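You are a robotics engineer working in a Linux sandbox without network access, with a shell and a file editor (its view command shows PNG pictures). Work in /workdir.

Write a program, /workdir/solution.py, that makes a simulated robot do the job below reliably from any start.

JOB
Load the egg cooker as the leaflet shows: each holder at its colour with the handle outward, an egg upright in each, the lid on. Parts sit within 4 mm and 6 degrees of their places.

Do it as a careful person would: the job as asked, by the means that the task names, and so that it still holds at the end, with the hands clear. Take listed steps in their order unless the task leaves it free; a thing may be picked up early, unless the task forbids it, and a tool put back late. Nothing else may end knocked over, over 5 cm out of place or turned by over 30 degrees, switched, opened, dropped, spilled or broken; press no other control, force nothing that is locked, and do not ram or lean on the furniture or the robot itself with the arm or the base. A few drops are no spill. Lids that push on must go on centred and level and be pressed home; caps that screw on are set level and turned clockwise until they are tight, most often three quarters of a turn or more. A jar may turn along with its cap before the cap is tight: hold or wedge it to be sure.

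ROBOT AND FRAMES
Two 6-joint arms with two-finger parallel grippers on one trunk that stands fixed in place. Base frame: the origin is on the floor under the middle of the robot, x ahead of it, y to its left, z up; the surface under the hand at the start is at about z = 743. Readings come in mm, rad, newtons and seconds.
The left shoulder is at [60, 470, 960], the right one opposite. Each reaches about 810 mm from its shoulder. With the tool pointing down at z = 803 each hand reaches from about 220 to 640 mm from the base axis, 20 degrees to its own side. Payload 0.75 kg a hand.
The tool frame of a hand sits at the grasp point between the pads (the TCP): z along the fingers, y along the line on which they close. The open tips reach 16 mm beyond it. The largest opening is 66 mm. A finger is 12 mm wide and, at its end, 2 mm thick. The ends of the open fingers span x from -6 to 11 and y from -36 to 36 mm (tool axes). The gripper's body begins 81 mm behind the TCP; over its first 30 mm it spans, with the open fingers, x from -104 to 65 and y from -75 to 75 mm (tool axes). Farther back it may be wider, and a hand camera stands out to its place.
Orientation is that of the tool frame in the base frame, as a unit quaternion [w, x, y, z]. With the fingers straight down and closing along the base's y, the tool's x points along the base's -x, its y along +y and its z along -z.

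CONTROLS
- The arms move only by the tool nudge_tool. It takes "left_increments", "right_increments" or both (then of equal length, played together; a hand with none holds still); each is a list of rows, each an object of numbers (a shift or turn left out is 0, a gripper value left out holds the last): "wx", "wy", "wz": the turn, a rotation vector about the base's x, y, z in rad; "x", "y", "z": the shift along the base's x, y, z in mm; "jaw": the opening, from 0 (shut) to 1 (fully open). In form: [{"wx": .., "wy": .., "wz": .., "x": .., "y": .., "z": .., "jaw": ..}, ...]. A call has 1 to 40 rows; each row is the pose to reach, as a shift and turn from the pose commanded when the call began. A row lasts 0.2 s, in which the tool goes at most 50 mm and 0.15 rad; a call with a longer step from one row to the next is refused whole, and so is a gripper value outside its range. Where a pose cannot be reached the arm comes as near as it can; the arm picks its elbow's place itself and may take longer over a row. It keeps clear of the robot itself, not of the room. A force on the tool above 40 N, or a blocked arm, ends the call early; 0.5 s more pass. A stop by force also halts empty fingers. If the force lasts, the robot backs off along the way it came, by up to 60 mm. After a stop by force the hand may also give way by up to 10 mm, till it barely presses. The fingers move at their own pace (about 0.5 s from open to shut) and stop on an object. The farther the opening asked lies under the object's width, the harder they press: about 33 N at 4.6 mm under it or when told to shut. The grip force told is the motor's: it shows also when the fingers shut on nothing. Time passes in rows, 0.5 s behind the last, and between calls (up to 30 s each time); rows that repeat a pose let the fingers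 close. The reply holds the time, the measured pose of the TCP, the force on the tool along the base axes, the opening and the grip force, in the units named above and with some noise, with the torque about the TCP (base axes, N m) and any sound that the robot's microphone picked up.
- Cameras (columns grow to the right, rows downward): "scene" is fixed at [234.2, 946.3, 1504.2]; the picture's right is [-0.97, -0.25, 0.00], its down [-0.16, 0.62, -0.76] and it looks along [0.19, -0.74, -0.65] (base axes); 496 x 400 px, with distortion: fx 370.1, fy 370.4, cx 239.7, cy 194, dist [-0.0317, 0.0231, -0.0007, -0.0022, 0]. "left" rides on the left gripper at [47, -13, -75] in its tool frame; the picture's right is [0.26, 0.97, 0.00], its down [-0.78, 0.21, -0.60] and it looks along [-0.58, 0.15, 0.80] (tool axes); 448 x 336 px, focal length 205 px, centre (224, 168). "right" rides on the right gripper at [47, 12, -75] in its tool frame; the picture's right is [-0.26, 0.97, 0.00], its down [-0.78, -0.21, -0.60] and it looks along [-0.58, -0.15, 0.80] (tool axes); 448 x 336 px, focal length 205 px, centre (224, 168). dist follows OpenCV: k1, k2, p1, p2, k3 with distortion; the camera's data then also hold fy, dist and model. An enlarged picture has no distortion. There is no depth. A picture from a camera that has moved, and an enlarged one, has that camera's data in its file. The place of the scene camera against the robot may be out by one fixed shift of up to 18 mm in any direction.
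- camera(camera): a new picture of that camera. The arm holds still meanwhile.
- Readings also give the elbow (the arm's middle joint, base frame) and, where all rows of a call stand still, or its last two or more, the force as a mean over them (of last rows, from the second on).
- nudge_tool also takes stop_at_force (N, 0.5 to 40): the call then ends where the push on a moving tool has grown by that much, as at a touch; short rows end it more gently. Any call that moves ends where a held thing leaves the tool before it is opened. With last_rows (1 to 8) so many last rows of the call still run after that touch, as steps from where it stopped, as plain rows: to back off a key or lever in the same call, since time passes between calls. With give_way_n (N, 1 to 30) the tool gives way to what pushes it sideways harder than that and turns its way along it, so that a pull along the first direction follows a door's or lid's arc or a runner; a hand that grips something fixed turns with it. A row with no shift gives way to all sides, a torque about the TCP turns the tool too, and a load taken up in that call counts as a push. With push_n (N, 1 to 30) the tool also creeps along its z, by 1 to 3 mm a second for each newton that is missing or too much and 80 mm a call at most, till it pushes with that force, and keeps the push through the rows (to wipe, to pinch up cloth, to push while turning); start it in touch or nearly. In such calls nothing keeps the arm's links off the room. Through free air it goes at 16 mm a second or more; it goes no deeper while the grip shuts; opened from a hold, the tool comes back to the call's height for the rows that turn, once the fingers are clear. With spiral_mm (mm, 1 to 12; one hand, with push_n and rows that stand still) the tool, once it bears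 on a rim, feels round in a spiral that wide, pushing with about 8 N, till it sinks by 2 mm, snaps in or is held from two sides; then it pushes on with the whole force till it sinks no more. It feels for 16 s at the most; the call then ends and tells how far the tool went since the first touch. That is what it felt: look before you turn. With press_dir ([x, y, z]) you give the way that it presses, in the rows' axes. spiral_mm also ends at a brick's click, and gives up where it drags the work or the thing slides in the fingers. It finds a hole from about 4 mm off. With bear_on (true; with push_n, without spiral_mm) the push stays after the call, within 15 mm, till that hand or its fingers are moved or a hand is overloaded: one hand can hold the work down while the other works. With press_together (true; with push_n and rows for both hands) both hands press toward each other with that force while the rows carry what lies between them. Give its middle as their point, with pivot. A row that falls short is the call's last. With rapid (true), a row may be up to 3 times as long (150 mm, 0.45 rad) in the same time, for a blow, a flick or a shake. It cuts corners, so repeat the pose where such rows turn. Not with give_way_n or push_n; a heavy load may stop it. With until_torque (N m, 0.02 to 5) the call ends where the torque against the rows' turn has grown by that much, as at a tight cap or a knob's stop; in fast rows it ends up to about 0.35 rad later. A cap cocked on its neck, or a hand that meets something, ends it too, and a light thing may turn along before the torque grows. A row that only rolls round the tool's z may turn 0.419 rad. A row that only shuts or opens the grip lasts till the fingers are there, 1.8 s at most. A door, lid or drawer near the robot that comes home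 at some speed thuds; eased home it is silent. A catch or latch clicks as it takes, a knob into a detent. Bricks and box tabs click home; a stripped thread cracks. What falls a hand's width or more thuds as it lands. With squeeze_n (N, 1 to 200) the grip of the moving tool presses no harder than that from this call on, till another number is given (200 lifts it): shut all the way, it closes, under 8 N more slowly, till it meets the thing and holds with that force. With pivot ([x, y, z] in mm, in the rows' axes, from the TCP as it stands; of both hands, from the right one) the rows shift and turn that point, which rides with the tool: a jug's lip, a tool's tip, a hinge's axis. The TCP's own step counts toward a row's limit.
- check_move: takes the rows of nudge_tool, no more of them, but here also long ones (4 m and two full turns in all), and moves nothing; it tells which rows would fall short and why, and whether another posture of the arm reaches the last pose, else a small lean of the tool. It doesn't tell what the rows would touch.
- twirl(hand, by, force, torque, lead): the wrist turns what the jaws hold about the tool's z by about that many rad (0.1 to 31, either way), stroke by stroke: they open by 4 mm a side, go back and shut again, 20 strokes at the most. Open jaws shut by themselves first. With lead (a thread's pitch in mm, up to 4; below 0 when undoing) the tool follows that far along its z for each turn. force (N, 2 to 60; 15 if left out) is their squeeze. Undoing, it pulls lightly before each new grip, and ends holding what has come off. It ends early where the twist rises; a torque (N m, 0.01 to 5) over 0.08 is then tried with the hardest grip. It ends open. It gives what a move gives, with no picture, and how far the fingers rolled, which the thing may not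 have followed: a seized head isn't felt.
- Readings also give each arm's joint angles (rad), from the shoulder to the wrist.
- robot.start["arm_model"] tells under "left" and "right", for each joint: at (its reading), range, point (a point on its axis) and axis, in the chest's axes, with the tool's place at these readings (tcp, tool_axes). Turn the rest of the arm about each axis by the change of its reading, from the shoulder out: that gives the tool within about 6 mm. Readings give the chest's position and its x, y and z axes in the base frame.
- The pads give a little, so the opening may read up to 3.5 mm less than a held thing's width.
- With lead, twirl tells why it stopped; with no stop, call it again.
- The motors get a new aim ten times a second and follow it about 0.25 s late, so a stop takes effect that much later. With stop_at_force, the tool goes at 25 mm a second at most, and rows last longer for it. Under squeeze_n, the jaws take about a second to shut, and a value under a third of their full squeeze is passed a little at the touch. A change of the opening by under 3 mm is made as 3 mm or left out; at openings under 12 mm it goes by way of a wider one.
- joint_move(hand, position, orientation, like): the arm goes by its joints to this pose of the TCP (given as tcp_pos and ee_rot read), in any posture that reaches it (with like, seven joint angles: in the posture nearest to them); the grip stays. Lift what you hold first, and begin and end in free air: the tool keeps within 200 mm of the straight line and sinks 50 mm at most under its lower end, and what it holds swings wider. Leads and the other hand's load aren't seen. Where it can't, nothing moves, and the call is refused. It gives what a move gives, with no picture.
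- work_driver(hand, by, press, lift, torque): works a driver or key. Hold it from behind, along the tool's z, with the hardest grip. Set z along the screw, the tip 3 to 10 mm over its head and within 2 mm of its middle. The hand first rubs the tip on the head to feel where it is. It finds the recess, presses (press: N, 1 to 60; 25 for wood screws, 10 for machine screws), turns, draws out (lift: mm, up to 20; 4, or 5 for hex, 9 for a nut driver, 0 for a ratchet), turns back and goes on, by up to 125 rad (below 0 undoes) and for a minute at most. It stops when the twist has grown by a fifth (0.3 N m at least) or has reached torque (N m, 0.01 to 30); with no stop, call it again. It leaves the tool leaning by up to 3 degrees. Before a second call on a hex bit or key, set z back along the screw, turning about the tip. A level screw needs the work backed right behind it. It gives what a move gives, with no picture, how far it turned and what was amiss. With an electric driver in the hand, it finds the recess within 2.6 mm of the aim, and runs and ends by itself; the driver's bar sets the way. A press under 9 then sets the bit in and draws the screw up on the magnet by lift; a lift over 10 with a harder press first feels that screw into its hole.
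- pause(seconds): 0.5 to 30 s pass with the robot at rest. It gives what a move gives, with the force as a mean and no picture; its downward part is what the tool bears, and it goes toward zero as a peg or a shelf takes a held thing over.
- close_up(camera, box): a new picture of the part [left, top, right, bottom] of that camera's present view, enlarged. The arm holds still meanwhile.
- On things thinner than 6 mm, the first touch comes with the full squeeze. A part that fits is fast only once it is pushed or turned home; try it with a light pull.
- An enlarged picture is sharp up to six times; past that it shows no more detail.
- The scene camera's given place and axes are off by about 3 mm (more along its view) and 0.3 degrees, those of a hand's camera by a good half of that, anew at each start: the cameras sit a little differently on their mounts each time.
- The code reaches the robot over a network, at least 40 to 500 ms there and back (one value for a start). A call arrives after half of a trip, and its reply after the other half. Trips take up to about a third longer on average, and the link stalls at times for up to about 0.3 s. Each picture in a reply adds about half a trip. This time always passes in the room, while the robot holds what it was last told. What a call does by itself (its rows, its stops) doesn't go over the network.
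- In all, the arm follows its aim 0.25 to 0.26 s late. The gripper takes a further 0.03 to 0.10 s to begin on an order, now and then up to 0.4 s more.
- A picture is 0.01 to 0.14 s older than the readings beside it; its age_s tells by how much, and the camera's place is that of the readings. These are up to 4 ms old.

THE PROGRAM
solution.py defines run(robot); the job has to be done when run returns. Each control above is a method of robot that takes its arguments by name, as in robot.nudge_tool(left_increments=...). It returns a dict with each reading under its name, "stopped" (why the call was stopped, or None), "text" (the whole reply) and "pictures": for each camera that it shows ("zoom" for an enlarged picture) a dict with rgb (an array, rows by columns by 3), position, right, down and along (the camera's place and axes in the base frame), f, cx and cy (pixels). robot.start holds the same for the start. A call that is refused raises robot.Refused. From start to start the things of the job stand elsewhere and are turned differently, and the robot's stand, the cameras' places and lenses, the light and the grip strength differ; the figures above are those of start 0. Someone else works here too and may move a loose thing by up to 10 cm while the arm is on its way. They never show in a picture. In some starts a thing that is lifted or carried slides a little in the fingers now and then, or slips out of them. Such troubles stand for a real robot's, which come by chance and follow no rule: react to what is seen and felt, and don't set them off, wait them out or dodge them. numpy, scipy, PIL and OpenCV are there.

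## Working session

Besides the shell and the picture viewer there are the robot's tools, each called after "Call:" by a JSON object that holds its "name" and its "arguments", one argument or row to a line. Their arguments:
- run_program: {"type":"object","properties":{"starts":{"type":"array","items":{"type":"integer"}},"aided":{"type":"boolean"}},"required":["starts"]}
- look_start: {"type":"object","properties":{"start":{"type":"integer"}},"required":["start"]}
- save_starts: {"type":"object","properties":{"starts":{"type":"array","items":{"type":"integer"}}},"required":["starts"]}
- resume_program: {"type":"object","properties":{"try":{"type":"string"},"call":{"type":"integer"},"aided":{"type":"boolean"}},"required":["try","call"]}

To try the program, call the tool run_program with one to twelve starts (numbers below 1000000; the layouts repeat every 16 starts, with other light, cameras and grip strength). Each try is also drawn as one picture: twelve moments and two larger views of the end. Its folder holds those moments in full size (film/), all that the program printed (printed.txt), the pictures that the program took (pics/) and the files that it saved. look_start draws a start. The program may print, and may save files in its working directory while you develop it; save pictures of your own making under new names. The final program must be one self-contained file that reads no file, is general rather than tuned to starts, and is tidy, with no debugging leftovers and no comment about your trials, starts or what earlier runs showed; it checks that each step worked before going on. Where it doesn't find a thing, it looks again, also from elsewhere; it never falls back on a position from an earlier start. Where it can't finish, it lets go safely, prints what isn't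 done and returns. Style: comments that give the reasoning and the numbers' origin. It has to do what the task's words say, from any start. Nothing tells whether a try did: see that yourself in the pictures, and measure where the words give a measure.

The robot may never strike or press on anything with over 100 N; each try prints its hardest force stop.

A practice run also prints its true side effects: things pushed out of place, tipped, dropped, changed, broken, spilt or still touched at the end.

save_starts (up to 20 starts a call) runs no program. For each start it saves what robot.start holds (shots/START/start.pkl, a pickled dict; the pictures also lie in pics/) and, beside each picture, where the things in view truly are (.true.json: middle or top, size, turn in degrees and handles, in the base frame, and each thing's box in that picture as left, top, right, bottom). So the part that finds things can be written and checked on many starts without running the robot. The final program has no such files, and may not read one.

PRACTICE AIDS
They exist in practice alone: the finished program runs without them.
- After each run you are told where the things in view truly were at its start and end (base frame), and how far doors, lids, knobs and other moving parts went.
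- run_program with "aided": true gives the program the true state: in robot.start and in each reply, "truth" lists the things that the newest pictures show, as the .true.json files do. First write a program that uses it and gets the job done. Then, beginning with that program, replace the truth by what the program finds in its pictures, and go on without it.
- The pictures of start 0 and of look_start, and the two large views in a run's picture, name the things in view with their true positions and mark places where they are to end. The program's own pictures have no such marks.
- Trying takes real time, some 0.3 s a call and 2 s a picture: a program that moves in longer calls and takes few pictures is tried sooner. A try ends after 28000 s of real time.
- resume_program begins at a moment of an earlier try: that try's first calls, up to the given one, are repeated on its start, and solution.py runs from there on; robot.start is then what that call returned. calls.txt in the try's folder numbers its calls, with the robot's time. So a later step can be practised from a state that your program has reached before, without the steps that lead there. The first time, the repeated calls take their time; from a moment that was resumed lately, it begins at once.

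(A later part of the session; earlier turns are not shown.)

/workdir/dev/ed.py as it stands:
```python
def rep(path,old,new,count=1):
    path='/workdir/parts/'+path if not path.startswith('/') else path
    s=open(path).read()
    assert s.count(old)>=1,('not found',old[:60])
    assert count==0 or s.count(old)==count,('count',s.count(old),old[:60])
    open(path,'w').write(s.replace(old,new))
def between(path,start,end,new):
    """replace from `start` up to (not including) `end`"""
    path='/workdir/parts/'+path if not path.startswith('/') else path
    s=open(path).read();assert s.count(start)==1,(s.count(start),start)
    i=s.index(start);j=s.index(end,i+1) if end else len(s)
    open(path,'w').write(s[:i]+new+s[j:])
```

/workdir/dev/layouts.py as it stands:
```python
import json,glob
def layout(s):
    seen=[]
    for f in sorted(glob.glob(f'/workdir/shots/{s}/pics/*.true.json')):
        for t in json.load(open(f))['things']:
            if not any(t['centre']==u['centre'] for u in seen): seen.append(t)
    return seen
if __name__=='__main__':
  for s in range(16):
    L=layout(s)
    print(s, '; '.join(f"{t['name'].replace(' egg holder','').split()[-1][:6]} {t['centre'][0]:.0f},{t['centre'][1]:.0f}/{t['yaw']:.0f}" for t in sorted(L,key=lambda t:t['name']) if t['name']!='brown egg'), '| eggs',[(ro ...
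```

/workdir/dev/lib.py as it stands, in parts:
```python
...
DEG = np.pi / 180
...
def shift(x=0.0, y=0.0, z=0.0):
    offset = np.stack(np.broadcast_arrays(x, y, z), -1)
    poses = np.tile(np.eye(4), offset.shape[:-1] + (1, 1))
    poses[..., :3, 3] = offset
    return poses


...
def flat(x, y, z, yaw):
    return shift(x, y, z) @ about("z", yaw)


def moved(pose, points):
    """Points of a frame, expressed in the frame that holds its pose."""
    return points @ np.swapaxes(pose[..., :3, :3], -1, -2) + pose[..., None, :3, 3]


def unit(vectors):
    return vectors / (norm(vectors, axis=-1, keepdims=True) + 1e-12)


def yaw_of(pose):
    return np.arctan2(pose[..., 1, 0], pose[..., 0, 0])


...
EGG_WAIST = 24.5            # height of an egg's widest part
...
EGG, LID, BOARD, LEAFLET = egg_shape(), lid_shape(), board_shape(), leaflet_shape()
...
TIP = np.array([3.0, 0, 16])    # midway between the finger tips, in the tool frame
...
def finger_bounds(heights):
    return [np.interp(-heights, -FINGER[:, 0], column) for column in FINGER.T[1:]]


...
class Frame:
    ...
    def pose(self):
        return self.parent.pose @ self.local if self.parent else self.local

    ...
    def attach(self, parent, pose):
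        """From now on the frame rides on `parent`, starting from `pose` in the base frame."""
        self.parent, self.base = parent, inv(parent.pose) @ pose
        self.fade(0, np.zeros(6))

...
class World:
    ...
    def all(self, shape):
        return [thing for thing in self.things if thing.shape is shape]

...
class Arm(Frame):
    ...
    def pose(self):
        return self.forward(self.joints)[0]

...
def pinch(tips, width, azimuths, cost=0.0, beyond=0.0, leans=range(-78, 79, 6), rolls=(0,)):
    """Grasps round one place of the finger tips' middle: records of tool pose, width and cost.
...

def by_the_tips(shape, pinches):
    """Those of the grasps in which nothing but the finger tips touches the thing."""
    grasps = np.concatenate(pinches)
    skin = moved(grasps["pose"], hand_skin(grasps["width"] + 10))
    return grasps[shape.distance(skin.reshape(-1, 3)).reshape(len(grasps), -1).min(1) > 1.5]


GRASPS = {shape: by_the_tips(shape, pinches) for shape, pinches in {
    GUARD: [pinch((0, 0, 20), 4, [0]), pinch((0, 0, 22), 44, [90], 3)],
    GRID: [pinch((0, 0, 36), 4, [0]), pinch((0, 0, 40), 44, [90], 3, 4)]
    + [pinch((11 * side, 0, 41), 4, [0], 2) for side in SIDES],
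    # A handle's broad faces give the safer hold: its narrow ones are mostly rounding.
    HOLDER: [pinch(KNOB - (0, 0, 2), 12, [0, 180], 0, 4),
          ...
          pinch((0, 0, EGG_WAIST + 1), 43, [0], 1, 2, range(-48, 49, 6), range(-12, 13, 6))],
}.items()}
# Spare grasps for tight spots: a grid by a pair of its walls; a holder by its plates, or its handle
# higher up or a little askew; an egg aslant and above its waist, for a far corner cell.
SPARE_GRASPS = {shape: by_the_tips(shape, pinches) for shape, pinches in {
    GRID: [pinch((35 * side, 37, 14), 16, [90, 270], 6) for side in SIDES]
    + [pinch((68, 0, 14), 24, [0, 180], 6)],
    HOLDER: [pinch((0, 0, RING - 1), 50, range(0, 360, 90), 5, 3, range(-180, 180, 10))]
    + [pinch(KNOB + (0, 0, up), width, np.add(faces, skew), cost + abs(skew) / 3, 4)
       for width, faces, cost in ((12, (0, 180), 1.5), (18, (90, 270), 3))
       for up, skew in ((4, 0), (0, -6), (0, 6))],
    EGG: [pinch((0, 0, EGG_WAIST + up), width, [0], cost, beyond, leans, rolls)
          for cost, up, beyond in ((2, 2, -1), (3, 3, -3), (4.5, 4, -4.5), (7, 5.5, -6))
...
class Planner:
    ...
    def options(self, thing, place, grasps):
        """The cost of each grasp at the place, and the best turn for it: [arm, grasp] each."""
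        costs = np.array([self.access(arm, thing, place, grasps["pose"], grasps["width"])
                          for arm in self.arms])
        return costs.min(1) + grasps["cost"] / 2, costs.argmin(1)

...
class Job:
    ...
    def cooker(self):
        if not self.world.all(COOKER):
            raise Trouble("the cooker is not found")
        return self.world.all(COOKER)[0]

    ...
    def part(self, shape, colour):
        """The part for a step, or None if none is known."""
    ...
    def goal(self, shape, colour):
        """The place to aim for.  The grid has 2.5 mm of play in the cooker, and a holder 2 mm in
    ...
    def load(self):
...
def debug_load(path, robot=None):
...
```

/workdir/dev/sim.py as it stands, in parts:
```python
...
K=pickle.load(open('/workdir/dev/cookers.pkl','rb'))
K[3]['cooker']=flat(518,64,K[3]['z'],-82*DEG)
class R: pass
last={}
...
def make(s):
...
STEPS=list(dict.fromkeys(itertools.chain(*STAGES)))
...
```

```bash
cd /workdir && export OMP_NUM_THREADS=1 && cat > dev/eggfric.py <<'E'
import sys
sys.path.insert(0,'/workdir/dev')
from lib import *
a=np.linspace(0.01,np.pi-0.01,200); r=21.37*np.abs(np.sin(a))**1.07*(1+0.15*np.cos(a)); h=28.5*(1-np.cos(a))
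dr,dh=np.gradient(r),np.gradient(h)
b=np.arange(0,360,1.5)*DEG
P=np.stack([np.outer(r,np.cos(b)),np.outer(r,np.sin(b)),np.outer(h,b*0+1)],-1).reshape(-1,3)
N=unit(np.stack([np.outer(dh,np.cos(b)),np.outer(dh,np.sin(b)),np.outer(-dr,b*0+1)],-1).reshape(-1,3))
def quality(G):
    B=inv(G);p=moved(B,P);n=N@B[:3,:3].T
    low,high,inner,outer=finger_bounds(p[:,2])
    ok=(p[:,2]<=16)&(p[:,0]>=low)&(p[:,0]<=high)
    i=[np.where(ok,s*p[:,1]-inner,-99).argmax() for s in (1,-1)]
    d=unit(p[i[0]]-p[i[1]])
    w=p[i[0],1]-inner[i[0]]-p[i[1],1]-inner[i[1]]
    return round(w,1),np.arccos([n[i[0]]@d,-n[i[1]]@d])/DEG, 16-p[i,2], round((p[i[0],1]-inner[i[0]]+p[i[1],1]+inner[i[1]])/2,1)
if __name__=='__main__':
  for name,up,bey,lean,roll in [('ok',0,5,0,0),('ok',1,2,-18,0),('ok',3,-3,6,18),('ok',3,-3,-24,12),('2/4',4,-4.5,-6,30),('slip',5.5,-6,-9,33),('slip',5.5,-6,3,24),('slip',5.5,-6,-6,36),('ok',4,-4.5,6,6),('ok',5.5,-6,-24,6),('ok',5.5,-6,0,6),('?',3,-3,0,30),('?',2,-1,0,30),('?',2,-1,0,18),('?',4,-4.5,0,18),('?',5.5,-6,0,12)]:
    G=pinch((0,0,EGG_WAIST+up),43,[0],0,bey,[lean],[roll])['pose'][0]
    print(name,up,bey,lean,roll,*quality(G),'| 1.5 back',*quality(G@shift(z=-1.5)))
E
python3 dev/eggfric.py; cd dev; (timeout 500 python3 sim.py 0 1 2 3 4 5 6 8 > /tmp/a.txt & timeout 500 python3 sim.py 9 10 11 12 13 14 15 7 > /tmp/b.txt; wait); cat /tmp/a.txt /tmp/b.txt
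```

```text
ok 0 5 0 0 42.6 [3.9 3.9] [3. 3.] 0.0 | 1.5 back 42.8 [3.9 3.9] [1.5 1.5] -0.0
ok 1 2 -18 0 43.1 [2.1 2.1] [0.2 0.2] -0.0 | 1.5 back 43.1 [0.9 0.9] [0.2 0.2] 0.0
ok 3 -3 6 18 43.0 [ 1.3 16.5] [0.1 0.2] -0.1 | 1.5 back 42.6 [ 3.7 19. ] [0. 0.] 0.1
ok 3 -3 -24 12 42.6 [ 4.6 14.6] [0.  0.1] -0.1 | 1.5 back 42.0 [ 8.8 17.5] [0. 0.] -0.0
2/4 4 -4.5 -6 30 43.9 [ 2.8 24.2] [0.3 0. ] -0.2 | 1.5 back 43.2 [ 1.5 27.1] [0. 0.] 0.2
slip 5.5 -6 -9 33 43.1 [ 2.4 30.5] [0.1 0. ] -0.2 | 1.5 back 42.1 [ 6.  33.6] [0. 0.] 0.2
slip 5.5 -6 3 24 41.4 [ 5.6 28.2] [0.1 0. ] -0.1 | 1.5 back 40.4 [ 7.4 31.2] [0.3 0. ] 0.2
slip 5.5 -6 -6 36 43.7 [ 4.4 31.3] [0.3 0. ] -0.2 | 1.5 back 42.7 [ 2.5 34.3] [0.  0.1] 0.3
ok 4 -4.5 6 6 41.2 [10.6 16.4] [0.2 0.1] -0.0 | 1.5 back 40.5 [12.5 18.5] [0. 0.] 0.0
ok 5.5 -6 -24 6 39.6 [15.8 21.3] [0.  0.1] -0.0 | 1.5 back 38.5 [17.9 23.8] [0.1 0.1] 0.0
ok 5.5 -6 0 6 39.4 [14.8 21.1] [0.3 0.2] -0.1 | 1.5 back 38.4 [17.1 23. ] [0.1 0.3] 0.1
? 3 -3 0 30 44.6 [ 4.5 19.6] [0.5 0.2] -0.1 | 1.5 back 44.1 [ 2.3 22.7] [0.3 0.3] 0.2
? 2 -1 0 30 45.3 [ 8.1 16.9] [3.3 0.2] -0.2 | 1.5 back 44.9 [ 6.1 18.5] [1.8 0.4] 0.1
? 2 -1 0 18 43.7 [ 2.8 11.1] [0.4 0.2] -0.2 | 1.5 back 43.4 [ 0.5 13.9] [0.2 0.4] 0.0
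? 4 -4.5 0 18 42.0 [ 4.6 21.3] [0.4 0.2] -0.1 | 1.5 back 41.2 [ 6.9 23.8] [0.2 0.4] 0.2
? 5.5 -6 0 12 39.9 [11.7 23.4] [0.  0.1] -0.0 | 1.5 back 38.7 [13.9 26.1] [0.2 0.3] 0.2
0 L0>0 L0>0 R0L0>3w12 R9L0>1w12 R0L0>0w12 R0>0w12 L0>0w12 R0L0>0w12 R0L0>3 R0L0>1 R0L0>3 R0[16s]L0>3 R0L0>1 R2[16s]L0>3 L0>0
1 L0>0 L0>0 R0L0>1w12 R1L0>0w12 R0L0>0w12 R0>0w12 L0>0w12 R1L0>0w12 R0L0>3 R0L0>1 R0[16s]L0>3 R0[15s]L0>3 R0L0>1 R0[17s]L0>3 L0>0
2 L0>0 L2>0 R0L0>5w18 R0L0>2w18 R0L0>2w18 R1>0w12 L0>0w12 R0L0>0w12 R0L0>3 R0L0>1 R0L0>3 R0L0>5(r-21,z6) R1L0>1 R2L0>6(r12,z6) L0>0
3 L0>0 L0>0 R0L0>7w12 R0L0>3w12 R0L0>1w12 R0>0w12 R0>0w18 R0L0>0w12 R0L0>4(r-24,z8) R0L0>1 R0L0>3 R0L0[16s]>5(r27,z8) R0L0>2 R0L0>8(r9,z6) L0>0
9 L0>0 L0>0 L0>0w12 L1L0>0w12 R0L0>0w12 L0>0w12 L0>0w12 L2L0>0w12 R0L0>3 R0L0>1 R0[18s]L0>3 R0[17s]L0>3 R0L0>1 R2[18s]L0[16s]>3 L0>0
10 L0>2 L2>0 R0L0>5w18 R1L0>3w18 R0L0>2w18 R0>0w12 R0L0>0w12 R0L0>0w12 R0L0>4(r-24,z8) R0L0>3 R0L0>3 R0L0>15(r-9,z11) R0L0>1 R1L0[16s]>10(r9,z11) L0>0
11 L0>0 L0>0 R0L0>6w18 R2L0>3w18 R0L0>2w18 R1>0w12 L0>0w12 R0L0>0w12 R0L0>3 R0L0>1 R0L0>3 R0L0>7(r33,z11) R0L0>2 R0L0[15s]>8(r6,z6) L0>0
12 L0>0 L2>0 L0L0>4w18 R1L0>2w18 R0L0>1w18 R0>0w12 L0>0w12 R0L0>0w12 R0L0>3 R0L0>1 R0L0>3 R0L0>3 R0L0>1 R1L0>3 L0>0Traceback (most recent call last):
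  File "/workdir/dev/sim.py", line 41, in <module>
    job=make(s);print(s,*[bring(job,st) for st in STEPS],flush=True)
  File "/workdir/dev/sim.py", line 15, in make
    c=K[s]['cooker'];c=flat(*c[:2,3],z,yaw_of(c));l=K[s].get('leaflet',c@shift(80,200));l=flat(*l[:2,3],z,yaw_of(l))
      ~~~~^^^^^^^^^^
KeyError: 'cooker'
Traceback (most recent call last):
  File "/workdir/dev/sim.py", line 41, in <module>
    job=make(s);print(s,*[bring(job,st) for st in STEPS],flush=True)
  File "/workdir/dev/sim.py", line 15, in make
    c=K[s]['cooker'];c=flat(*c[:2,3],z,yaw_of(c));l=K[s].get('leaflet',c@shift(80,200));l=flat(*l[:2,3],z,yaw_of(l))
      ~~~~^^^^^^^^^^
KeyError: 'cooker'
```

```bash
cd /workdir && export OMP_NUM_THREADS=1 && ls runs/*/job00.pkl | sed 's/runs.//; s/.job00.pkl//' | tr '\n' ' '; echo; ls dev; cd dev; python3 -c "
from lib import *
K=pickle.load(open('cookers.pkl','rb'))
for s in sorted(K): print(s,K[s]['z'],K[s]['cooker'][:2,3] if 'cooker' in K[s] else None, round(yaw_of(K[s]['cooker'])/DEG) if 'cooker' in K[s] else None, 'leaflet' in K[s])
"; ls ../shots | tr '\n' ' '
```

```text
014_start1 022_start0 022_start2 022_start3 022_start4 022_start5 022_start6 022_start7 022_start8 026_start2 027_start0 027_start3 027_start5 027_start6 027_start9 029_start0 029_start10 029_start11 029_start14 029_start15 029_start3 029_start5 029_start9 
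base0.py
base1.py
cal.pkl
cookers.pkl
corner.py
corner2.py
corner3.py
corner4.py
creep.py
drift.py
ed.py
eggfric.py
f1.py
f2.py
hand.py
layouts.py
lib.py
lib_old.py
m1.py
m2.py
m3.py
m4.py
m5.py
m6.py
m7.py
mkresume.py
off1.py
off10.py
off11.py
off12.py
off13.py
off14.py
off15.py
off16.py
off17.py
off2.py
off3.py
off4.py
off5.py
off6.py
off7.py
off8.py
off9.py
outcomes.py
reach.py
replay.py
sim.py
t_mosaic.py
t_opt.py
topple.py
u.py
vis0.py
why.py
0 743.0 [484.8  84.3] -87 True
1 731.0 [487.8 128.9] -77 True
2 744.0 [564.8 145.2] -92 True
3 738.0 [526.2  67. ] -82 True
4 743.0 None None False
5 744.0 [523.4 160.7] -92 True
6 731.0 [505.7 125.2] -84 True
7 746.0 [597.7 152.7] -93 True
8 737.0 None None True
9 735.0 [466.2 220.5] -77 True
10 736.0 [562.4 101.1] -103 True
11 746.0 [561.4 116.8] -93 False
12 745.0 [558.9 158. ] -94 True
13 737.0 None None False
14 740.0 [539.9  53.3] -91 True
15 744.0 [527.3  77.8] -90 True
23 744.0 [542.2 204.7] -93 True
0 1 10 1007 103 11 12 13 14 15 16 17 18 19 2 20 21 22 23 24 25 26 27 28 29 3 30 31 34 37 38 39 4 5 500007 55 6 7 71 8 87 9 
```

```bash
cd /workdir && export OMP_NUM_THREADS=1 && rm -rf parts_v3 && cp -r parts parts_v3 && cat dev/ed.py && cd dev && python3 - <<'E'
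from lib import *
import glob
K=pickle.load(open('cookers.pkl','rb'))
for f in sorted(glob.glob('../runs/02[2-9]*/job00.pkl')):
    s=int(f.split('start')[1].split('/')[0])
    try:
        job=debug_load(f); w=job.world
        c=job.cooker.pose; print(f,s,c[:3,3],round(yaw_of(c)/DEG),len(w.all(LEAFLET)), [a.stand.pose[:3,3]-a.stand.base[:3,3] for a in job.arms])
        K[s]['cooker']=c
        if w.all(LEAFLET): K[s]['leaflet']=w.all(LEAFLET)[0].pose
    except Exception as e: print(f,repr(e))
pickle.dump(K,open('cookers2.pkl','wb'))
E
cat corner4.py
```

```text
def rep(path,old,new,count=1):
    path='/workdir/parts/'+path if not path.startswith('/') else path
    s=open(path).read()
    assert s.count(old)>=1,('not found',old[:60])
    assert count==0 or s.count(old)==count,('count',s.count(old),old[:60])
    open(path,'w').write(s.replace(old,new))
def between(path,start,end,new):
    """replace from `start` up to (not including) `end`"""
    path='/workdir/parts/'+path if not path.startswith('/') else path
    s=open(path).read();assert s.count(start)==1,(s.count(start),start)
    i=s.index(start);j=s.index(end,i+1) if end else len(s)
    open(path,'w').write(s[:i]+new+s[j:])
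../runs/022_start0/job00.pkl AttributeError("'Arm' object has no attribute 'stand'")
../runs/022_start2/job00.pkl AttributeError("'Arm' object has no attribute 'stand'")
../runs/022_start3/job00.pkl AttributeError("'Arm' object has no attribute 'stand'")
../runs/022_start4/job00.pkl AttributeError("'Arm' object has no attribute 'stand'")
../runs/022_start5/job00.pkl AttributeError("'Arm' object has no attribute 'stand'")
../runs/022_start6/job00.pkl AttributeError("'Arm' object has no attribute 'stand'")
../runs/022_start7/job00.pkl AttributeError("'Arm' object has no attribute 'stand'")
../runs/022_start8/job00.pkl AttributeError("'Arm' object has no attribute 'stand'")
../runs/026_start2/job00.pkl 2 [554.8 140.  743.6] -92 1 [array([0.3, 1.7, 0.6]), array([ 6.3, -1.3, -0.4])]
../runs/027_start0/job00.pkl 0 [486.2  90.4 741.2] -87 1 [array([-2.2, -1.9, -0.2]), array([ 1.3, -2.5,  0.5])]
../runs/027_start3/job00.pkl 3 [520.2  64.9 739.3] -82 1 [array([ 2. , -3.2,  0.6]), array([ 2.1,  1.2, -0.3])]
../runs/027_start5/job00.pkl 5 [517.6 145.5 743.4] -92 1 [array([-4.5,  2.7,  0.4]), array([ 4.9,  3.1, -0.3])]
../runs/027_start6/job00.pkl 6 [515.  127.8 731.3] -84 1 [array([-0.5, -0.2,  0.6]), array([-5.9, -2.5,  0.1])]
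../runs/027_start9/job00.pkl 9 [475.5 216.  736. ] -77 1 [array([-7.2, -1.2,  1. ]), array([ 1.3,  3.4, -0.5])]
../runs/029_start0/job00.pkl 0 [486.2  90.  742. ] -87 1 [array([-2.1, -2.3,  0.2]), array([ 1.1, -1.8,  0. ])]
../runs/029_start10/job00.pkl 10 [556.1 102.3 736.3] -103 1 [array([3. , 0.5, 0.6]), array([-1.5,  1.2, -0.1])]
../runs/029_start11/job00.pkl 11 [559.3 122.4 745. ] -93 1 [array([-1.5,  0.1,  0.8]), array([ 1.1, -7.3, -0.6])]
../runs/029_start14/job00.pkl 14 [534.5  49.9 740. ] -91 1 [array([0.1, 2.3, 0.9]), array([ 3.7,  0.4, -0.5])]
../runs/029_start15/job00.pkl 15 [530.5  86.3 744.1] -90 1 [array([-3.9, -1.4,  0.3]), array([ 1.2, -2.3, -0.2])]
../runs/029_start3/job00.pkl 3 [520.6  65.2 738.8] -82 1 [array([ 2.2, -2.8,  0.3]), array([1.3, 0.4, 0. ])]
../runs/029_start5/job00.pkl 5 [517.1 146.1 743.6] -92 1 [array([-4.3,  1.8, -0.4]), array([4. , 3.3, 0.6])]
../runs/029_start9/job00.pkl 9 [475.3 216.2 736.3] -77 1 [array([-7.1, -1.4,  0.8]), array([ 1.4,  3.4, -0.4])]
from corner import *
np.set_printoptions(precision=1,suppress=True,linewidth=200)
col=sys.argv[1]
for s in map(int,sys.argv[2:]):
    step=(EGG,col);job=setup(s,(EGG,'black'));th=job.part(*step);place=job.goal(*step);pl=job.planner
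    others=[o for o in pl.others(th) if norm(o.middle-place.pose[:3,3])<200]
    print(s,col)
    for up,beyond in [(1.5,2.5),(3,-3),(4,-4.5),(5.5,-6)]:
      for arm in job.arms:
        az,lean,roll=lattice(np.r_[0:360:7.5],np.arange(-56,57,4),np.arange(-48,49,4)).T*DEG
        tools=place.pose@shift(z=EGG_WAIST+up)@about('z',az)@about('x',roll)@about('y',np.pi+lean)@shift(0,0,beyond)@shift(*-TIP)
        j=arm.inverse(tools);idx=np.flatnonzero(arm.allows(j)&arm.allows(arm.inverse(shift(z=16)@tools)))
        if not len(idx): continue
        T=tools[idx];W=np.concatenate([T[:,None]@shift(z=-np.array([0,10,20,32,45.])),pl.way_up(arm,T,place)[:,1:4]],1)
        J=arm.inverse(W);r=np.full(len(idx),25.)
        for k in range(J.shape[1]):
            al=np.flatnonzero(r>-1)
            for p in np.array_split(al,1+len(al)//500):
                if len(p): r[p]=np.minimum(r[p],arm.room(J[p,k],43+6*(k<5),others))
        shown=[]
        for i in np.argsort(-r):
            if r[i]<-1 or len(shown)>=3: break
            z=T[i,:3,2]
            if any(norm(z-o)<.3 for o in shown): continue
            shown.append(z);k=idx[i]
            who=[(str(o),round(float(arm.room(J[i],43+6*(np.arange(8)<5),[o]).min()),1)) for o in others]
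            print(f" {arm.side[0]} b{beyond}: {r[i]:.1f} az {az[k]/DEG:.0f} lean {lean[k]/DEG:.0f} roll {roll[k]/DEG:.0f}",arm.room(J[i],43+6*(np.arange(8)<5),others),[w for w in who if w[1]<3],flush=True)
```

```bash
cd /workdir && export OMP_NUM_THREADS=1 && cd dev && python3 - <<'E'
from lib import *
K=pickle.load(open('cookers2.pkl','rb'))
for s in (4,7,8):
    job=debug_load(f'../runs/022_start{s}/job00.pkl'); w=job.world
    K[s]['cooker']=job.cooker.pose; print(s,job.cooker.pose[:3,3],yaw_of(job.cooker.pose)/DEG)
    if w.all(LEAFLET): K[s]['leaflet']=w.all(LEAFLET)[0].pose
pickle.dump(K,open('cookers.pkl','wb'))
from ed import *
between('6_plan.py','''    EGG: [pinch((0, 0, EGG_WAIST + up), width''','}.items()}\nWIDE','''    EGG: [egg_pinch(short, roll) for short in (3, 6, 8.5, 10, 11.5) for roll in range(-36, 37, 3)],
''')
rep('6_plan.py','''def by_the_tips(''','''def egg_pinch(short, roll):
    """Grasps of an egg whose finger tips end so many mm short of its waist, if they hold.

    At the upper tip the shell slopes by 2.1 degrees a mm and by nearly half the roll.  The pads'
    friction bears a slope of about 25 degrees.
    """
    slope = 2.1 * (short - 3) + 0.45 * abs(roll)
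    width = 43 + (roll / 20) ** 2 - (short - 3) ** 2 / 20
    return pinch((0, 0, EGG_WAIST + short / 2), width, [0] if slope < 21.5 else [],
                 2 + (max(slope - 10, 0) / 5) ** 2, -short / 2, range(-48, 49, 6), [roll])


def by_the_tips(''')
rep('/workdir/dev/sim.py',"K[3]['cooker']=flat(518,64,K[3]['z'],-82*DEG)\n","")
E
cd .. && python3 build.py lib && cat > dev/eggs.py <<'E'
from sim import *
def setup(s,dx=0,dy=0):
    job=make(s)
    for t in job.world.things: t.attach(t.parent,shift(dx,dy)@t.pose)
    for st in STEPS[:8]:
        th=job.part(*st);g=job.goal(*st);th.attach(g.parent,g.pose)
    return job
if __name__=='__main__':
  for a in sys.argv[1:]:
    s,*d=map(int,a.split(','));job=setup(s,*d);out=[]
    for st in STEPS[8:14]:
        th=job.part(*st);g=job.goal(*st)
        if st[1] not in ('white','yellow'):
            G=np.concatenate([GRASPS[EGG],SPARE_GRASPS[EGG]]);c,t=job.planner.options(th,g,G);c=c+G['cost']/2
            o=st[1]
            for k in (0,1):
                i=c[k].argmin();P=G[i]['pose']
                if np.isfinite(c[k,i]): o+=f" {'LR'[k]}{c[k,i]:.0f}(room {8-3.6*max(c[k,i]-G[i]['cost'],0)**(1/3):.1f} r{np.arcsin(P[2,1])/DEG:.0f} z{moved(P,TIP)[0,2]-24.5:.0f})"
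            out.append(o)
        th.attach(g.parent,g.pose)
    print(a,' | '.join(out),flush=True)
E
cd dev; (timeout 550 python3 eggs.py 2 3 10 11 > /tmp/a.txt & timeout 550 python3 eggs.py 14 15 12 7 > /tmp/b.txt; wait); cat /tmp/a.txt /tmp/b.txt
```

```text
4 [517.7 102.6 738. ] -78.74326648718414
7 [602.6 148.8 747.3] -93.90568474860527
8 [511.5 203.  738.6] -91.04334003261347
2 black L3(room 4.8 r0 z8) | blue L3(room 4.8 r0 z8) | green L9(room 2.2 r-21 z6) | red L4(room 4.0 r15 z6)
3 black L4(room 4.4 r-15 z6) | blue L4(room 4.3 r0 z8) | green L14(room 0.8 r-3 z11) R18(room -0.5 r0 z11) | red L8(room 1.6 r6 z8)
10 black L4(room 4.5 r-12 z6) | blue L3(room 4.8 r0 z8) | green L14(room 0.8 r-3 z11) | red L8(room 1.6 r6 z8)
11 black L4(room 4.5 r-12 z6) | blue L3(room 4.8 r0 z8) | green L14(room 0.8 r-3 z11) | red L8(room 1.6 r6 z8)
14 black L11(room 1.0 r0 z9) R20(room -1.0 r-6 z10) | blue L6(room 3.6 r-3 z10) | green L14(room 0.8 r-3 z11) R18(room -0.5 r0 z11) | red L12(room 1.3 r9 z10)
15 black L4(room 4.5 r-12 z6) | blue L3(room 4.8 r0 z8) | green L12(room 1.7 r27 z6) | red L8(room 1.6 r6 z8)
12 black L3(room 4.8 r0 z8) | blue L3(room 4.8 r0 z8) | green L4(room 5.1 r-18 z6) | red L4(room 5.1 r18 z6)
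7 black L10(room 1.4 r-6 z8) | blue L6(room 3.6 r-3 z10) | green L14(room 0.8 r-3 z11) | red L12(room 1.3 r9 z10)
```

```bash
cd /workdir && for s in 0 5 9 10 11 14; do echo == $s; grep -h "review the egg" runs/029_start$s/log.txt | head -12 | sed 's/review the egg for the//; s/ mark//' | cut -c1-90; grep -h END runs/029_start$s/printed.txt; done
```

```text
== 0
[1827]  black 0.34 [ 0.1  0.8  1.1  1.2 -0.8  0. ]
[1827]  white 0.28 [-0.1 -0.2  0.8  0.6 -1.6  0. ]
[1827]  blue 0.37 [-0.3  0.3  0.8  1.6 -1.5  0. ]
[1827]  green 0.45 [-0.7 -1.5  0.7  1.3  0.   0. ]
[1827]  yellow 0.63 [-1.1 -0.8  0.7  1.7 -3.4  0.1]
[1827]  red 0.38 [ 0.7  0.2  0.3  0.5  2.2 -0. ]
END offset [-3.  -0.1  0.7] guard:1.0/0 grid:1.0/0 holder:0.6/0,1.1/0,0.6/0,2.1/0,1.0/0,0.6/0 egg:1.1/1,1.0/3,0.9/3,2.0/1,1.2/3,1.3/1 lid:1.0/0
== 5
[1971]  black 0.33 [ 0.3  0.7  1.1  1.  -0.   0. ]
[1971]  white 0.33 [ 0.1  0.7  1.1  0.   1.  -0. ]
[1971]  blue 0.62 [ 0.3  0.5  0.7  0.3  3.7 -0. ]
[1971]  green 0.23 [-0.4 -0.1  0.8  0.5 -0.5  0. ]
[1971]  yellow 0.38 [-0.  -0.2  0.4  2.2 -0.5  0. ]
[1971]  red inf None
[2272]  black 0.35 [ 0.3  0.7  1.2  1.3 -0.1  0. ]
[2272]  white 0.35 [ 0.1  0.7  1.2  0.3  0.8 -0. ]
[2272]  blue 0.62 [ 0.3  0.5  1.   0.5  3.7 -0. ]
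[2272]  green 0.28 [-0.3 -0.1  1.1  0.1 -0.4  0. ]
[2272]  yellow 0.32 [-0.  -0.   0.7  1.8 -0.8  0. ]
[2272]  red inf None
END offset [-5.3 -2.3  0.1] guard:0.9/0 grid:1.0/0 holder:0.1/0,1.1/0,0.9/0,1.1/0,2.0/0,1.2/0 egg:0.1/1,1.0/1,0.9/4,0.9/1,1.0/2,1.1/4 lid:2.3/0
== 9
[2110]  black 0.4 [-0.5 -0.1  1.2  2.3 -0.4  0. ]
[2110]  white 0.29 [-0.4 -0.6  0.9  0.9  0.1 -0. ]
[2110]  blue 0.28 [ 0.1  0.3  0.7  1.1  1.3 -0. ]
[2110]  green 0.53 [-0.2 -0.5  0.4  2.7 -1.6  0. ]
[2110]  yellow 0.26 [-0.   0.7  0.3 -1.6 -0.  -0. ]
[2110]  red 0.33 [ 0.5 -0.3  0.3  1.9  0.4 -0. ]
END offset [ 2.1 -2.6 -0.9] guard:0.2/0 grid:0.8/0 holder:1.6/0,1.0/0,0.8/0,2.5/0,0.7/0,2.1/0 egg:1.9/1,0.4/0,1.3/1,1.8/1,1.2/1,1.2/1 lid:2.0/0
== 10
[2224]  black 0.44 [ 0.1 -0.   1.1  2.6  0.4 -0. ]
[2224]  white 0.3 [-0.2 -0.   1.2  0.8 -1.2  0. ]
[2224]  blue 0.5 [ 0.4  0.1  1.   1.1  2.8 -0. ]
[2224]  green 0.21 [-0.3  0.1  0.5 -0.4  1.2  0. ]
[2224]  yellow 1.11 [ 0.2 -1.   0.2  6.6  1.  -0.1]
[2224]  red 0.51 [ 0.2 -0.1  0.1  3.  -0.3  0. ]
[2382]  black 0.4 [ 0.1 -0.   1.2  2.3  0.4 -0. ]
[2382]  white 0.34 [-0.3  0.   1.3  1.3 -1.3  0. ]
[2382]  blue 0.38 [ 0.3  0.1  1.1  0.8  2.2 -0. ]
[2382]  green 0.26 [-0.2  0.5  0.9 -0.6  1.1  0. ]
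[2382]  yellow 0.68 [ 0.1 -0.4  0.1  4.   0.9 -0. ]
[2382]  red 0.32 [ 0.3  0.3  0.7  1.9  0.4 -0. ]
END offset [-5.4 -0.3 -0.6] guard:1.2/0 grid:1.0/0 holder:1.1/0,1.6/0,0.9/0,1.8/0,1.4/0,0.1/0 egg:0.4/1,0.8/1,1.0/2,1.0/3,1.5/3,0.1/2 lid:1.3/0
== 11
[1915]  black 0.4 [-0.5 -0.8  1.2  2.3 -0.8  0. ]
[1915]  white 0.35 [-0.3  0.6  1.1  1.4 -1.5  0. ]
[1915]  blue 0.31 [-0.6  0.6  0.9  0.1 -1.1  0. ]
[1915]  green inf None
[1915]  yellow 0.95 [-0.1 -0.7  0.1  5.7  0.3 -0. ]
[1915]  red inf None
[2418]  black 0.41 [-0.4 -0.7  1.4  1.9 -0.5  0. ]
[2418]  white 0.61 [-0.2  0.4  1.5  3.3 -1.6  0. ]
[2418]  blue 0.33 [-0.5  0.6  1.   0.1 -1.   0. ]
[2418]  green inf None
[2418]  yellow 1.25 [-0.5 -1.3  0.2  7.3 -1.7  0.1]
[2418]  red 0.5 [ 0.3 -0.1  0.1  3.   0.6 -0. ]
END offset [-7.2  4.1  0.3] guard:1.7/0 grid:1.7/0 holder:1.1/0,0.6/0,1.0/0,1.4/0,4.0/0,1.4/0 egg:0.9/1,1.1/1,0.1/1,3.8/4,0.8/1 lid:
== 14
[2140]  black inf None
[2140]  white 0.31 [ 0.2  0.   1.2  0.8 -0.9  0. ]
[2140]  blue 0.37 [ 0.  -0.6  1.   2.2  0.6 -0. ]
[2140]  green inf None
[2140]  yellow 0.75 [-0.7  0.1  0.4  2.9 -3.4  0.1]
[2140]  red 0.35 [-0.2 -0.3 -0.  -1.8 -1.1 -0. ]
[2541]  black 1.2 [ 2.5  3.2  2.2 -7.1 -1.  -0.1]
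[2541]  white 0.36 [ 0.1  0.1  1.4  0.5 -1.2  0. ]
[2541]  blue 0.35 [-0.1 -0.5  1.1  2.1  0.3 -0. ]
[2541]  green 1.13 [-0.2 -1.   0.2  6.1  3.  -0.2]
[2541]  yellow 0.4 [-0.4  0.1  0.9  2.1 -1.2  0. ]
[2541]  red 0.15 [-0.1 -0.4  0.2 -0.7 -0.6 -0. ]
END offset [-3.2 -4.1  0.3] guard:2.0/0 grid:1.5/0 holder:1.1/0,2.0/0,1.6/0,0.7/0,0.1/0,1.1/0 egg:1.4/2,1.3/1,1.8/1,0.7/1,0.1/1,0.5/0 lid:1.5/0
```

```bash
cd /workdir && awk '/^\[1981\]/,/^\[2060\]/' runs/029_start10/log.txt | cut -c1-190 | head -50
```

```text
[1981] at grasp [-0.2 -0.2  1.  -0.1  0.2 -0.2]
[1985] closed 41.6 [ 0.2 -0.1  0.5 -0.3  0.3 -0.1] est [319.8  -0.1 766. ] tilt 1.6 truth [([315.0, 0.0, 764.0], 3, -97.0)]
   fit#296 left egg: q=1.00 hits=43 step=[-0.2 -0.4  0.3] [-1.  -0.1  0. ] s=0
[1990] in hand True 41.6 [ 0.3 -0.4  0.7 -1.3 -0.4 -0.1] 
[1990] put costs 0.857336345447845
   fit#297 left egg: q=0.95 hits=41 step=[-0.2 -0.   0.6] [-0.2 -0.3 -0.1] s=0
   fit#298 scene egg: q=1.00 hits=10 step=[ 0.3 -0.5 -2.2] [0.  0.7 0. ] s=2
   fit#299 scene egg: q=1.00 hits=11 step=[-0.9 -0.1 -0.6] [-0.   0.2  0. ] s=0
[1994] in hand True 41.6 [ 0.3 -0.5  1.  -1.5 -0.7 -0.1] est [512.8 120.1 941.3] tilt 0.3 truth [([507.0, 120.0, 938.0], 1, -139.0)]
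[1994] put costs 0.8571088554008622
   fit#300 left egg: q=0.00 hits=0 step=[ 0.  0. -0.] [-0. -0. -0.] s=0
   fit#301 left egg: q=0.00 hits=0 step=[ 0.  0. -0.] [-0. -0. -0.] s=0
   fit#302 scene egg: q=0.00 hits=0 step=[0. 0. 0.] [-0.  0. -0.] s=0
   fit#303 scene egg: q=0.00 hits=0 step=[0. 0. 0.] [-0.  0. -0.] s=0
[2000] in hand False 41.6 [ 0.3 -0.5  1.  -1.5 -0.7 -0.1] est [518.  110.1 827.4] tilt 0.2 truth [([512.0, 110.0, 824.0], 1, -134.0)]
[2002] hover [-1.   0.1 11.2  0.1 -0.1 -0. ]
[2007] hover [ 0.7 -0.1  3.4  0.1  0.1  0. ]
[2008] down 0 [ 1.3 -0.9  0.7 -0.2 -0.   0. ] [-7.5, 5.8, 4.1]
[2009] press 2.5 [ 1.3 -0.9  0.2  0.1 -0.1 -0. ] [-2.4, 2.3, 5.0]
[2009] before release est [520.2 111.6 813.2] tilt 0.1 truth [([515.0, 111.0, 811.0], 1, -134.0)]
   fit#304 left egg: q=0.88 hits=35 step=[-0.7  2.2  1.2] [ 6.6  2.1 -0. ] s=5
[2017] left True [ 0.3 -1.1 -0.   6.6  2.1 -0.1] est [520.4 110.6 813. ] tilt 6.8 truth [([515.0, 111.0, 812.0], 1, -134.0)]
saved 24 t = 2017.0
[2017] misfit the egg for the yellow mark 1.15 [ 0.3 -1.1 -0.   6.6  2.1 -0.1]
[2017] plan egg take [inf 0.1] leave [7.3 inf] -> right 13.3 [320.   0.] lean/roll [6. 0.] w 43.0 tips [-0.5  0.  19.5] 6
   fit#305 right egg: q=0.89 hits=57 step=[-0.6 -0.8  0.4] [ 0.1 -0.  -0.2] s=7
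   fit#306 right egg: q=0.97 hits=62 step=[-0.5 -0.5  0.8] [ 0.1 -0.1 -0.1] s=5
   fit#307 right egg: q=0.94 hits=60 step=[-0.4 -0.   0.6] [-0.  -0.1  0.2] s=3
[2060] at grasp [-0.5 -0.2 -0.3  0.1  0.2  0.2]
```

```bash
cd /workdir/runs/029_start10 && python3 -c "
import cv2,numpy as np
a=[cv2.imread(f'fit{n}.jpg') for n in (300,304)]
cv2.imwrite('/tmp/v.png',np.hstack(a))"
```

```text
(no output)
```

View /tmp/v.png

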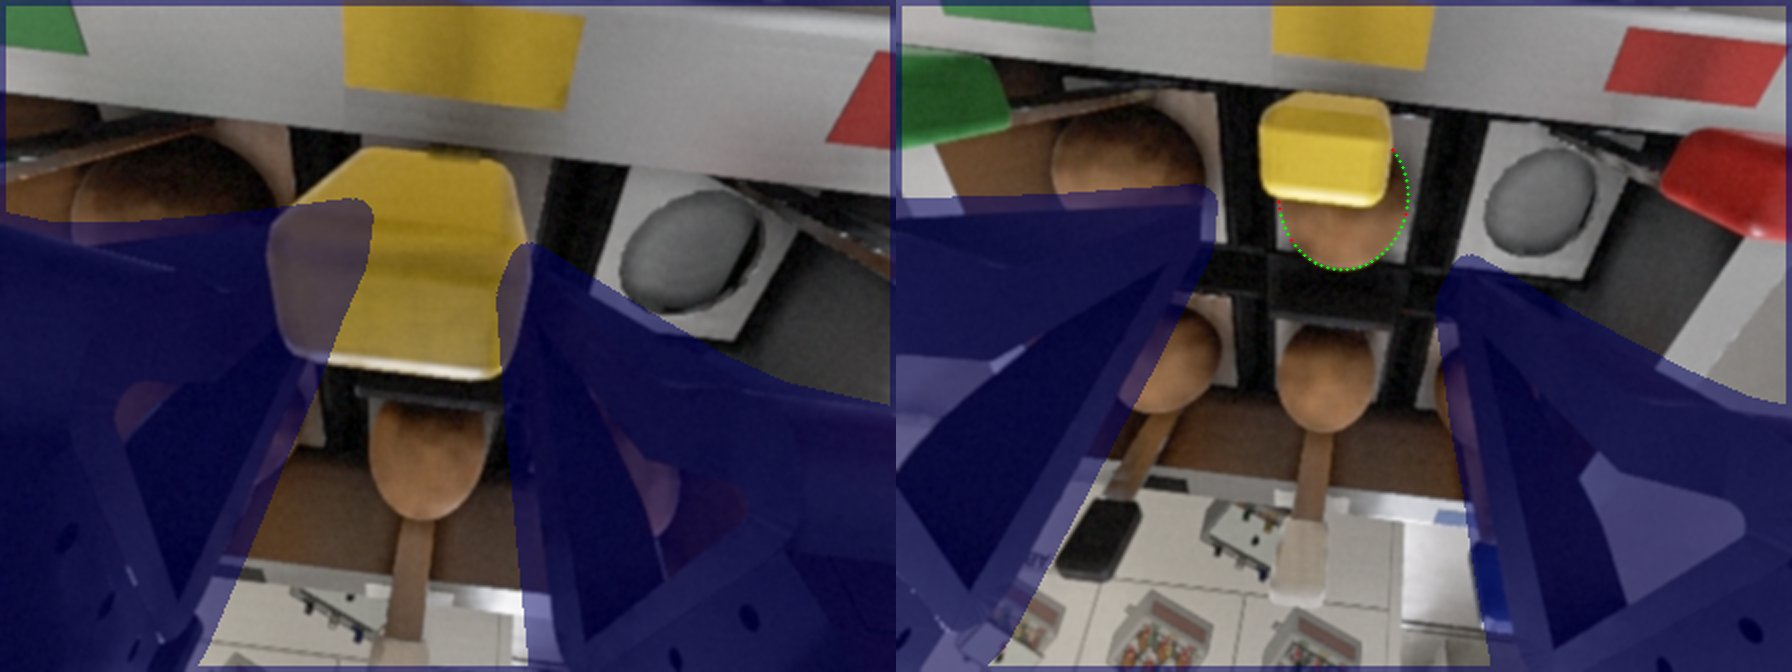

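```bash
cd /workdir && for s in 3 15 11; do echo == $s; grep -h TROUBLE runs/029_start$s/log.txt | sed 's/^\[[0-9]*\] TROUBLE//' | cut -c1-110 | sort | uniq -c | sort -rn; done; grep -h "closed\|left " runs/029*/log.txt | grep -oE "tilt [0-9.]+ truth \[\(\[[^]]*\], (8|9|10)[0-9]," | sed 's/truth.*\],//' | tr '\n' ';'; grep -n -B12 "no place to set" runs/029_start15/log.txt | grep -v fit# | head -20 | cut -c1-200
```

```text
== 3
     18  the fingers shut to 0.0 mm instead of on the egg
      6  the egg did not stay where it was put
      3  the egg is no longer where it was
      3  no hand can bring the egg to its place
      2  the egg is not seen in the hand
      1  the right arm did not finish its move: stopped in row 7 (right hand): the held thing left the tool; the comma
      1  the fingers shut to 38.3 mm instead of on the egg
      1  the black holder does not go down into its place
== 15
      4  there is no place to set the red holder down
      3  the fingers shut to 0.0 mm instead of on the egg
      1  the right arm did not finish its move: stopped in row 6 (right hand): the held thing left the tool; the comma
      1  the red holder does not go down into its place
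      1  the red holder does not fit its place as it is held
      1  the left arm did not finish its move: stopped in row 16 (left hand): the held thing left the tool; the comman
      1  the holder for this egg is not in the cooker
      1  the green holder does not go down into its place
      1  the element guard is not found
      1  the egg is no longer where it was
      1  the egg does not fit its place as it is held
      1  the egg did not stay where it was put
      1  no hand can bring the egg to its place
== 11
      2  the egg is no longer where it was
      2  no hand can bring the egg to its place
      1  the right arm did not finish its move: stopped in row 1 (right hand): the held thing left the tool; the comma
      1  the left arm did not finish its move: stopped in row 4 (left hand): the held thing left the tool; the command
      1  the left arm did not finish its move: stopped in row 3 (left hand): the held thing left the tool; the command
      1  the holder grid is no longer where it was
      1  the egg for the green mark is not found
      1  the egg did not stay where it was put
tilt 95.2  94,;tilt 87.9  86,;tilt 96.4  93,;tilt 90.4  90,;tilt 90.4  90,;tilt 90.4  90,;tilt 87.4  85,;tilt 86.9  86,;tilt 96.5  94,;tilt 97.2  87,;tilt 93.6  87,;tilt 88.1  86,;tilt 88.5  91,;tilt 88.5  90,;tilt 0.8  86,;tilt 0.8  89,;tilt 0.8  89,;tilt 87.8  86,;tilt 86.6  86,;tilt 85.9  86,;tilt 84.1  94,;tilt 89.0  87,;tilt 89.4  87,;tilt 95.0  91,;tilt 96.5  86,;tilt 94.3  87,;tilt 1.9  91,;tilt 90.5  89,;tilt 93.3  94,;tilt 95.6  87,;tilt 94.1  88,;tilt 2.6  92,;tilt 2.6  88,;tilt 2.6  90,;tilt 0.5  90,;tilt 94.1  90,;tilt 94.1  92,;tilt 89.8  88,;tilt 84.8  89,;tilt 97.8  94,;tilt 97.2  94,;tilt 91.4  87,;tilt 97.4  90,;tilt 90.6  88,;tilt 94.8  90,;tilt 95.6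  94,;tilt 95.5  93,;tilt 1.2  94,;tilt 95.4  88,;tilt 95.4  88,;tilt 95.4  90,;tilt 88.7  91,;tilt 88.7  90,;tilt 88.7  89,;tilt 0.0  93,;tilt 2.5  90,;tilt 2.5  89,;tilt 2.5  90,;tilt 0.0  93,;tilt 94.7  94,;tilt 90.0  93,;tilt 92.6  90,;tilt 95.3  93,;tilt 87.3  93,;tilt 89.5  91,;tilt 1.9  102,;tilt 1.9  86,;tilt 1.9  96,;tilt 95.0  93,;tilt 96.6  94,;tilt 96.1  94,;tilt 95.4  93,;tilt 96.9  94,;tilt 93.0  90,;tilt 93.0  90,;tilt 93.0  90,;tilt 97.1  92,;tilt 96.3  90,;tilt 96.3  89,;tilt 96.3  91,;tilt 94.1  90,;tilt 91.3  91,;tilt 2.0  86,;tilt 2.0  86,;tilt 89.8  86,;tilt 95.6  94,;tilt 94.9  94,;tilt 91.7  91,;tilt 98.0  94,;tilt 96.2  94,;tilt 0.7  94,;tilt 88.6  89,;tilt 96.2  87,;tilt 93.5  87,;tilt 90.5  88,;1492-[5320] in hand True 10.9 [-1.   0.3 -1.2  0.3  0.5  0.1] 
1493-[5320] put costs 8.885832628811111e-05
1497-[5322] in hand True 10.9 [-1.2  0.4  0.1  0.4  0.3  0.1] est [ 466.1  177.  1066.1] tilt 0.6 truth [([462.0, 177.0, 1065.0], 1, 89.0)]
1498-[5322] put costs inf
1499-[5322] TROUBLE the red holder does not fit its place as it is held
1503-[5328] in hand True 10.9 [-1.1  0.2 -0.3  0.3  0.3  0.1] est [ 431.7  204.1 1162.8] tilt 8.3 truth [([429.0, 204.0, 1161.0], 8, 89.0)]
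1504:[5328] TROUBLE there is no place to set the red holder down
1508-[5335] in hand True 10.9 [-1.2  0.2  0.4  0.3  0.1 -0. ] est [ 376.6  246.7 1274.2] tilt 22.9 truth [([374.0, 247.0, 1273.0], 23, 87.0)]
1509:[5335] TROUBLE there is no place to set the red holder down
1513-[5341] in hand True 10.9 [-1.1  0.2  0.1  0.3  0.1 -0. ] est [ 358.9  261.9 1310.4] tilt 28.7 truth [([357.0, 262.0, 1308.0], 29, 86.0)]
1514:[5341] TROUBLE there is no place to set the red holder down
1518-[5346] in hand True 10.9 [-1.2  0.1 -0.   0.3  0.2  0. ] est [ 357.   265.4 1316. ] tilt 30.0 truth [([354.0, 266.0, 1314.0], 30, 85.0)]
1519:[5346] TROUBLE there is no place to set the red holder down
```

```bash
cd /workdir && for f in runs/02[5-9]*/log.txt; do grep -v "fit#" $f | grep -B4 -A4 "TROUBLE.*left the tool" | grep -v "send\|absent" | cut -c1-175 | sed "s|^|$(echo $f | cut -d/ -f2) |" ; done | grep -v "start14\|start11" | head -70
```

```text
027_start3 [2174] plan white holder take [0.4 inf] leave [4.9 inf] -> left 7.8 goal lean/roll [-36.   0.] w 18 tips [ 0.  30.2 96.4] 1
027_start3 [2186] at grasp [ 0.6 -0.8  0.4  0.2  0.2  0.1]
027_start3 [2189] closed 17.1 [-0.1 -1.5 -1.2  0.4  0.4 -0.1] 
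027_start3 [2192] TROUBLE the left arm did not finish its move: stopped in row 7 (left hand): the held thing left the tool; the commanded pose is now the measured one
027_start3 [2340] no way [inf 0.7] [inf inf]
027_start3 [2340] TROUBLE no hand can bring the egg to its place
027_start3 [2490] plan egg take [0. 0.] leave [1.1 inf] -> left 2.0 goal lean/roll [-0. -6.] w 43 tips [ 0.  -0.1 23.5] 1
027_start3 [2514] at grasp [-0.7 -0.4  0.2 -0.1  0.1  0.2]
027_start5 [728] plan green holder take [inf 0.7] leave [0.  0.4] -> right 3.8 [290.  30.] lean/roll [-36.   0.] w 18 tips [ 0.  30.2 96.4] 2
027_start5 [754] at grasp [-0.9 -0.2 -1.2 -0.  -0.1 -0. ]
027_start5 [756] closed 16.9 [-4.1 -0.7 -5.5 -0.   0.1 -0.5] 
027_start5 [759] TROUBLE the right arm did not finish its move: stopped in row 9 (right hand): the held thing left the tool; the commanded pose is now the measured one
027_start5 [762] forget green holder [ 617.8 -117.2  831.1]
027_start5 [770] found green holder [685.  -14.3 770.6] 83
027_start5 [820] plan yellow holder take [0. 0.] leave [0.  3.4] -> left 0.2 goal lean/roll [-18.   0.] w 12 tips [-0.6 29.  96.1] 1
027_start5 [850] at grasp [ 0.9 -0.6  1.4 -0.   0.4 -0.2]
029_start15 [1404] plan green holder take [inf 0.9] leave [0.1 0.2] -> right 2.3 goal lean/roll [-36.   0.] w 18.0 tips [-0.  26.6 95.8] 1
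029_start15 [1428] at grasp [ 0.5  0.  -0.  -0.1  0.1 -0.1]
029_start15 [1430] closed 16.8 [ 0.7 -0.1 -0.  -0.1  0.2  0.1] 
029_start15 [1432] TROUBLE the right arm did not finish its move: stopped in row 6 (right hand): the held thing left the tool; the commanded pose is now the measured one
029_start15 [1435] forget green holder [ 647.3 -146.2  791.5]
029_start15 [1447] found green holder [ 624.9 -150.3  801.8] 0
029_start15 [1510] plan yellow holder take [0. 0.] leave [0.  1.1] -> left 0.0 goal lean/roll [-0.  0.] w 12.0 tips [-0. 29. 95.] 1
029_start15 [1544] at grasp [ 1.3 -0.2  2.7 -0.1  0.8  0.3]
029_start15 --
029_start15 [4296] put costs 0.0069867191492556146
029_start15 [4298] in hand True 37.6 [ 28.6  -1.6   9.2  -6.2 -42.5   7.1] est [321.8   4.7 944.4] tilt 19.0 truth [([319.0, 3.0, 939.0], 66, -70.0)]
029_start15 [4298] put costs 0.027481745421167072
029_start15 [4304] TROUBLE the left arm did not finish its move: stopped in row 16 (left hand): the held thing left the tool; the commanded pose is now the measured one
029_start15 [4307] forget egg [320.7  11.7 914.7]
029_start15 [4316] search [310.    0.  765.1] ['egg']
029_start15 [4334] found egg [345.6 -30.4 766. ] 96
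029_start15 [4394] plan egg take [inf 0.2] leave [0.8 inf] -> right 4.1 [260.  30.] lean/roll [-0.  0.] w 43.0 tips [ 0.   0.  19.5] 2
029_start3 [1205] plan yellow holder take [0.9 0. ] leave [0.  0.5] -> right 2.6 goal lean/roll [-42.   0.] w 18.0 tips [-0.  26.3 96. ] 1
029_start3 [1217] at grasp [-0.1 -0.3  0.6  0.2  0.  -0. ]
029_start3 [1220] closed 16.9 [ 0.8 -0.4  0.4  0.2  0.2 -0.2] 
029_start3 [1223] TROUBLE the right arm did not finish its move: stopped in row 7 (right hand): the held thing left the tool; the commanded pose is now the measured one
029_start3 [1226] forget yellow holder [375.8 -89.4 795.5]
029_start3 [1241] found yellow holder [ 376.6 -205.8  765.1] 83
029_start3 [1301] plan red holder take [inf  0.] leave [0.  6.4] -> right 2.5 [305. -15.] lean/roll [-6.  0.] w 12.0 tips [ 0.4 29.  95. ] 2
029_start3 [1314] at grasp [-0.1 -0.6 -1.6  0.   0.1 -0.1]
```

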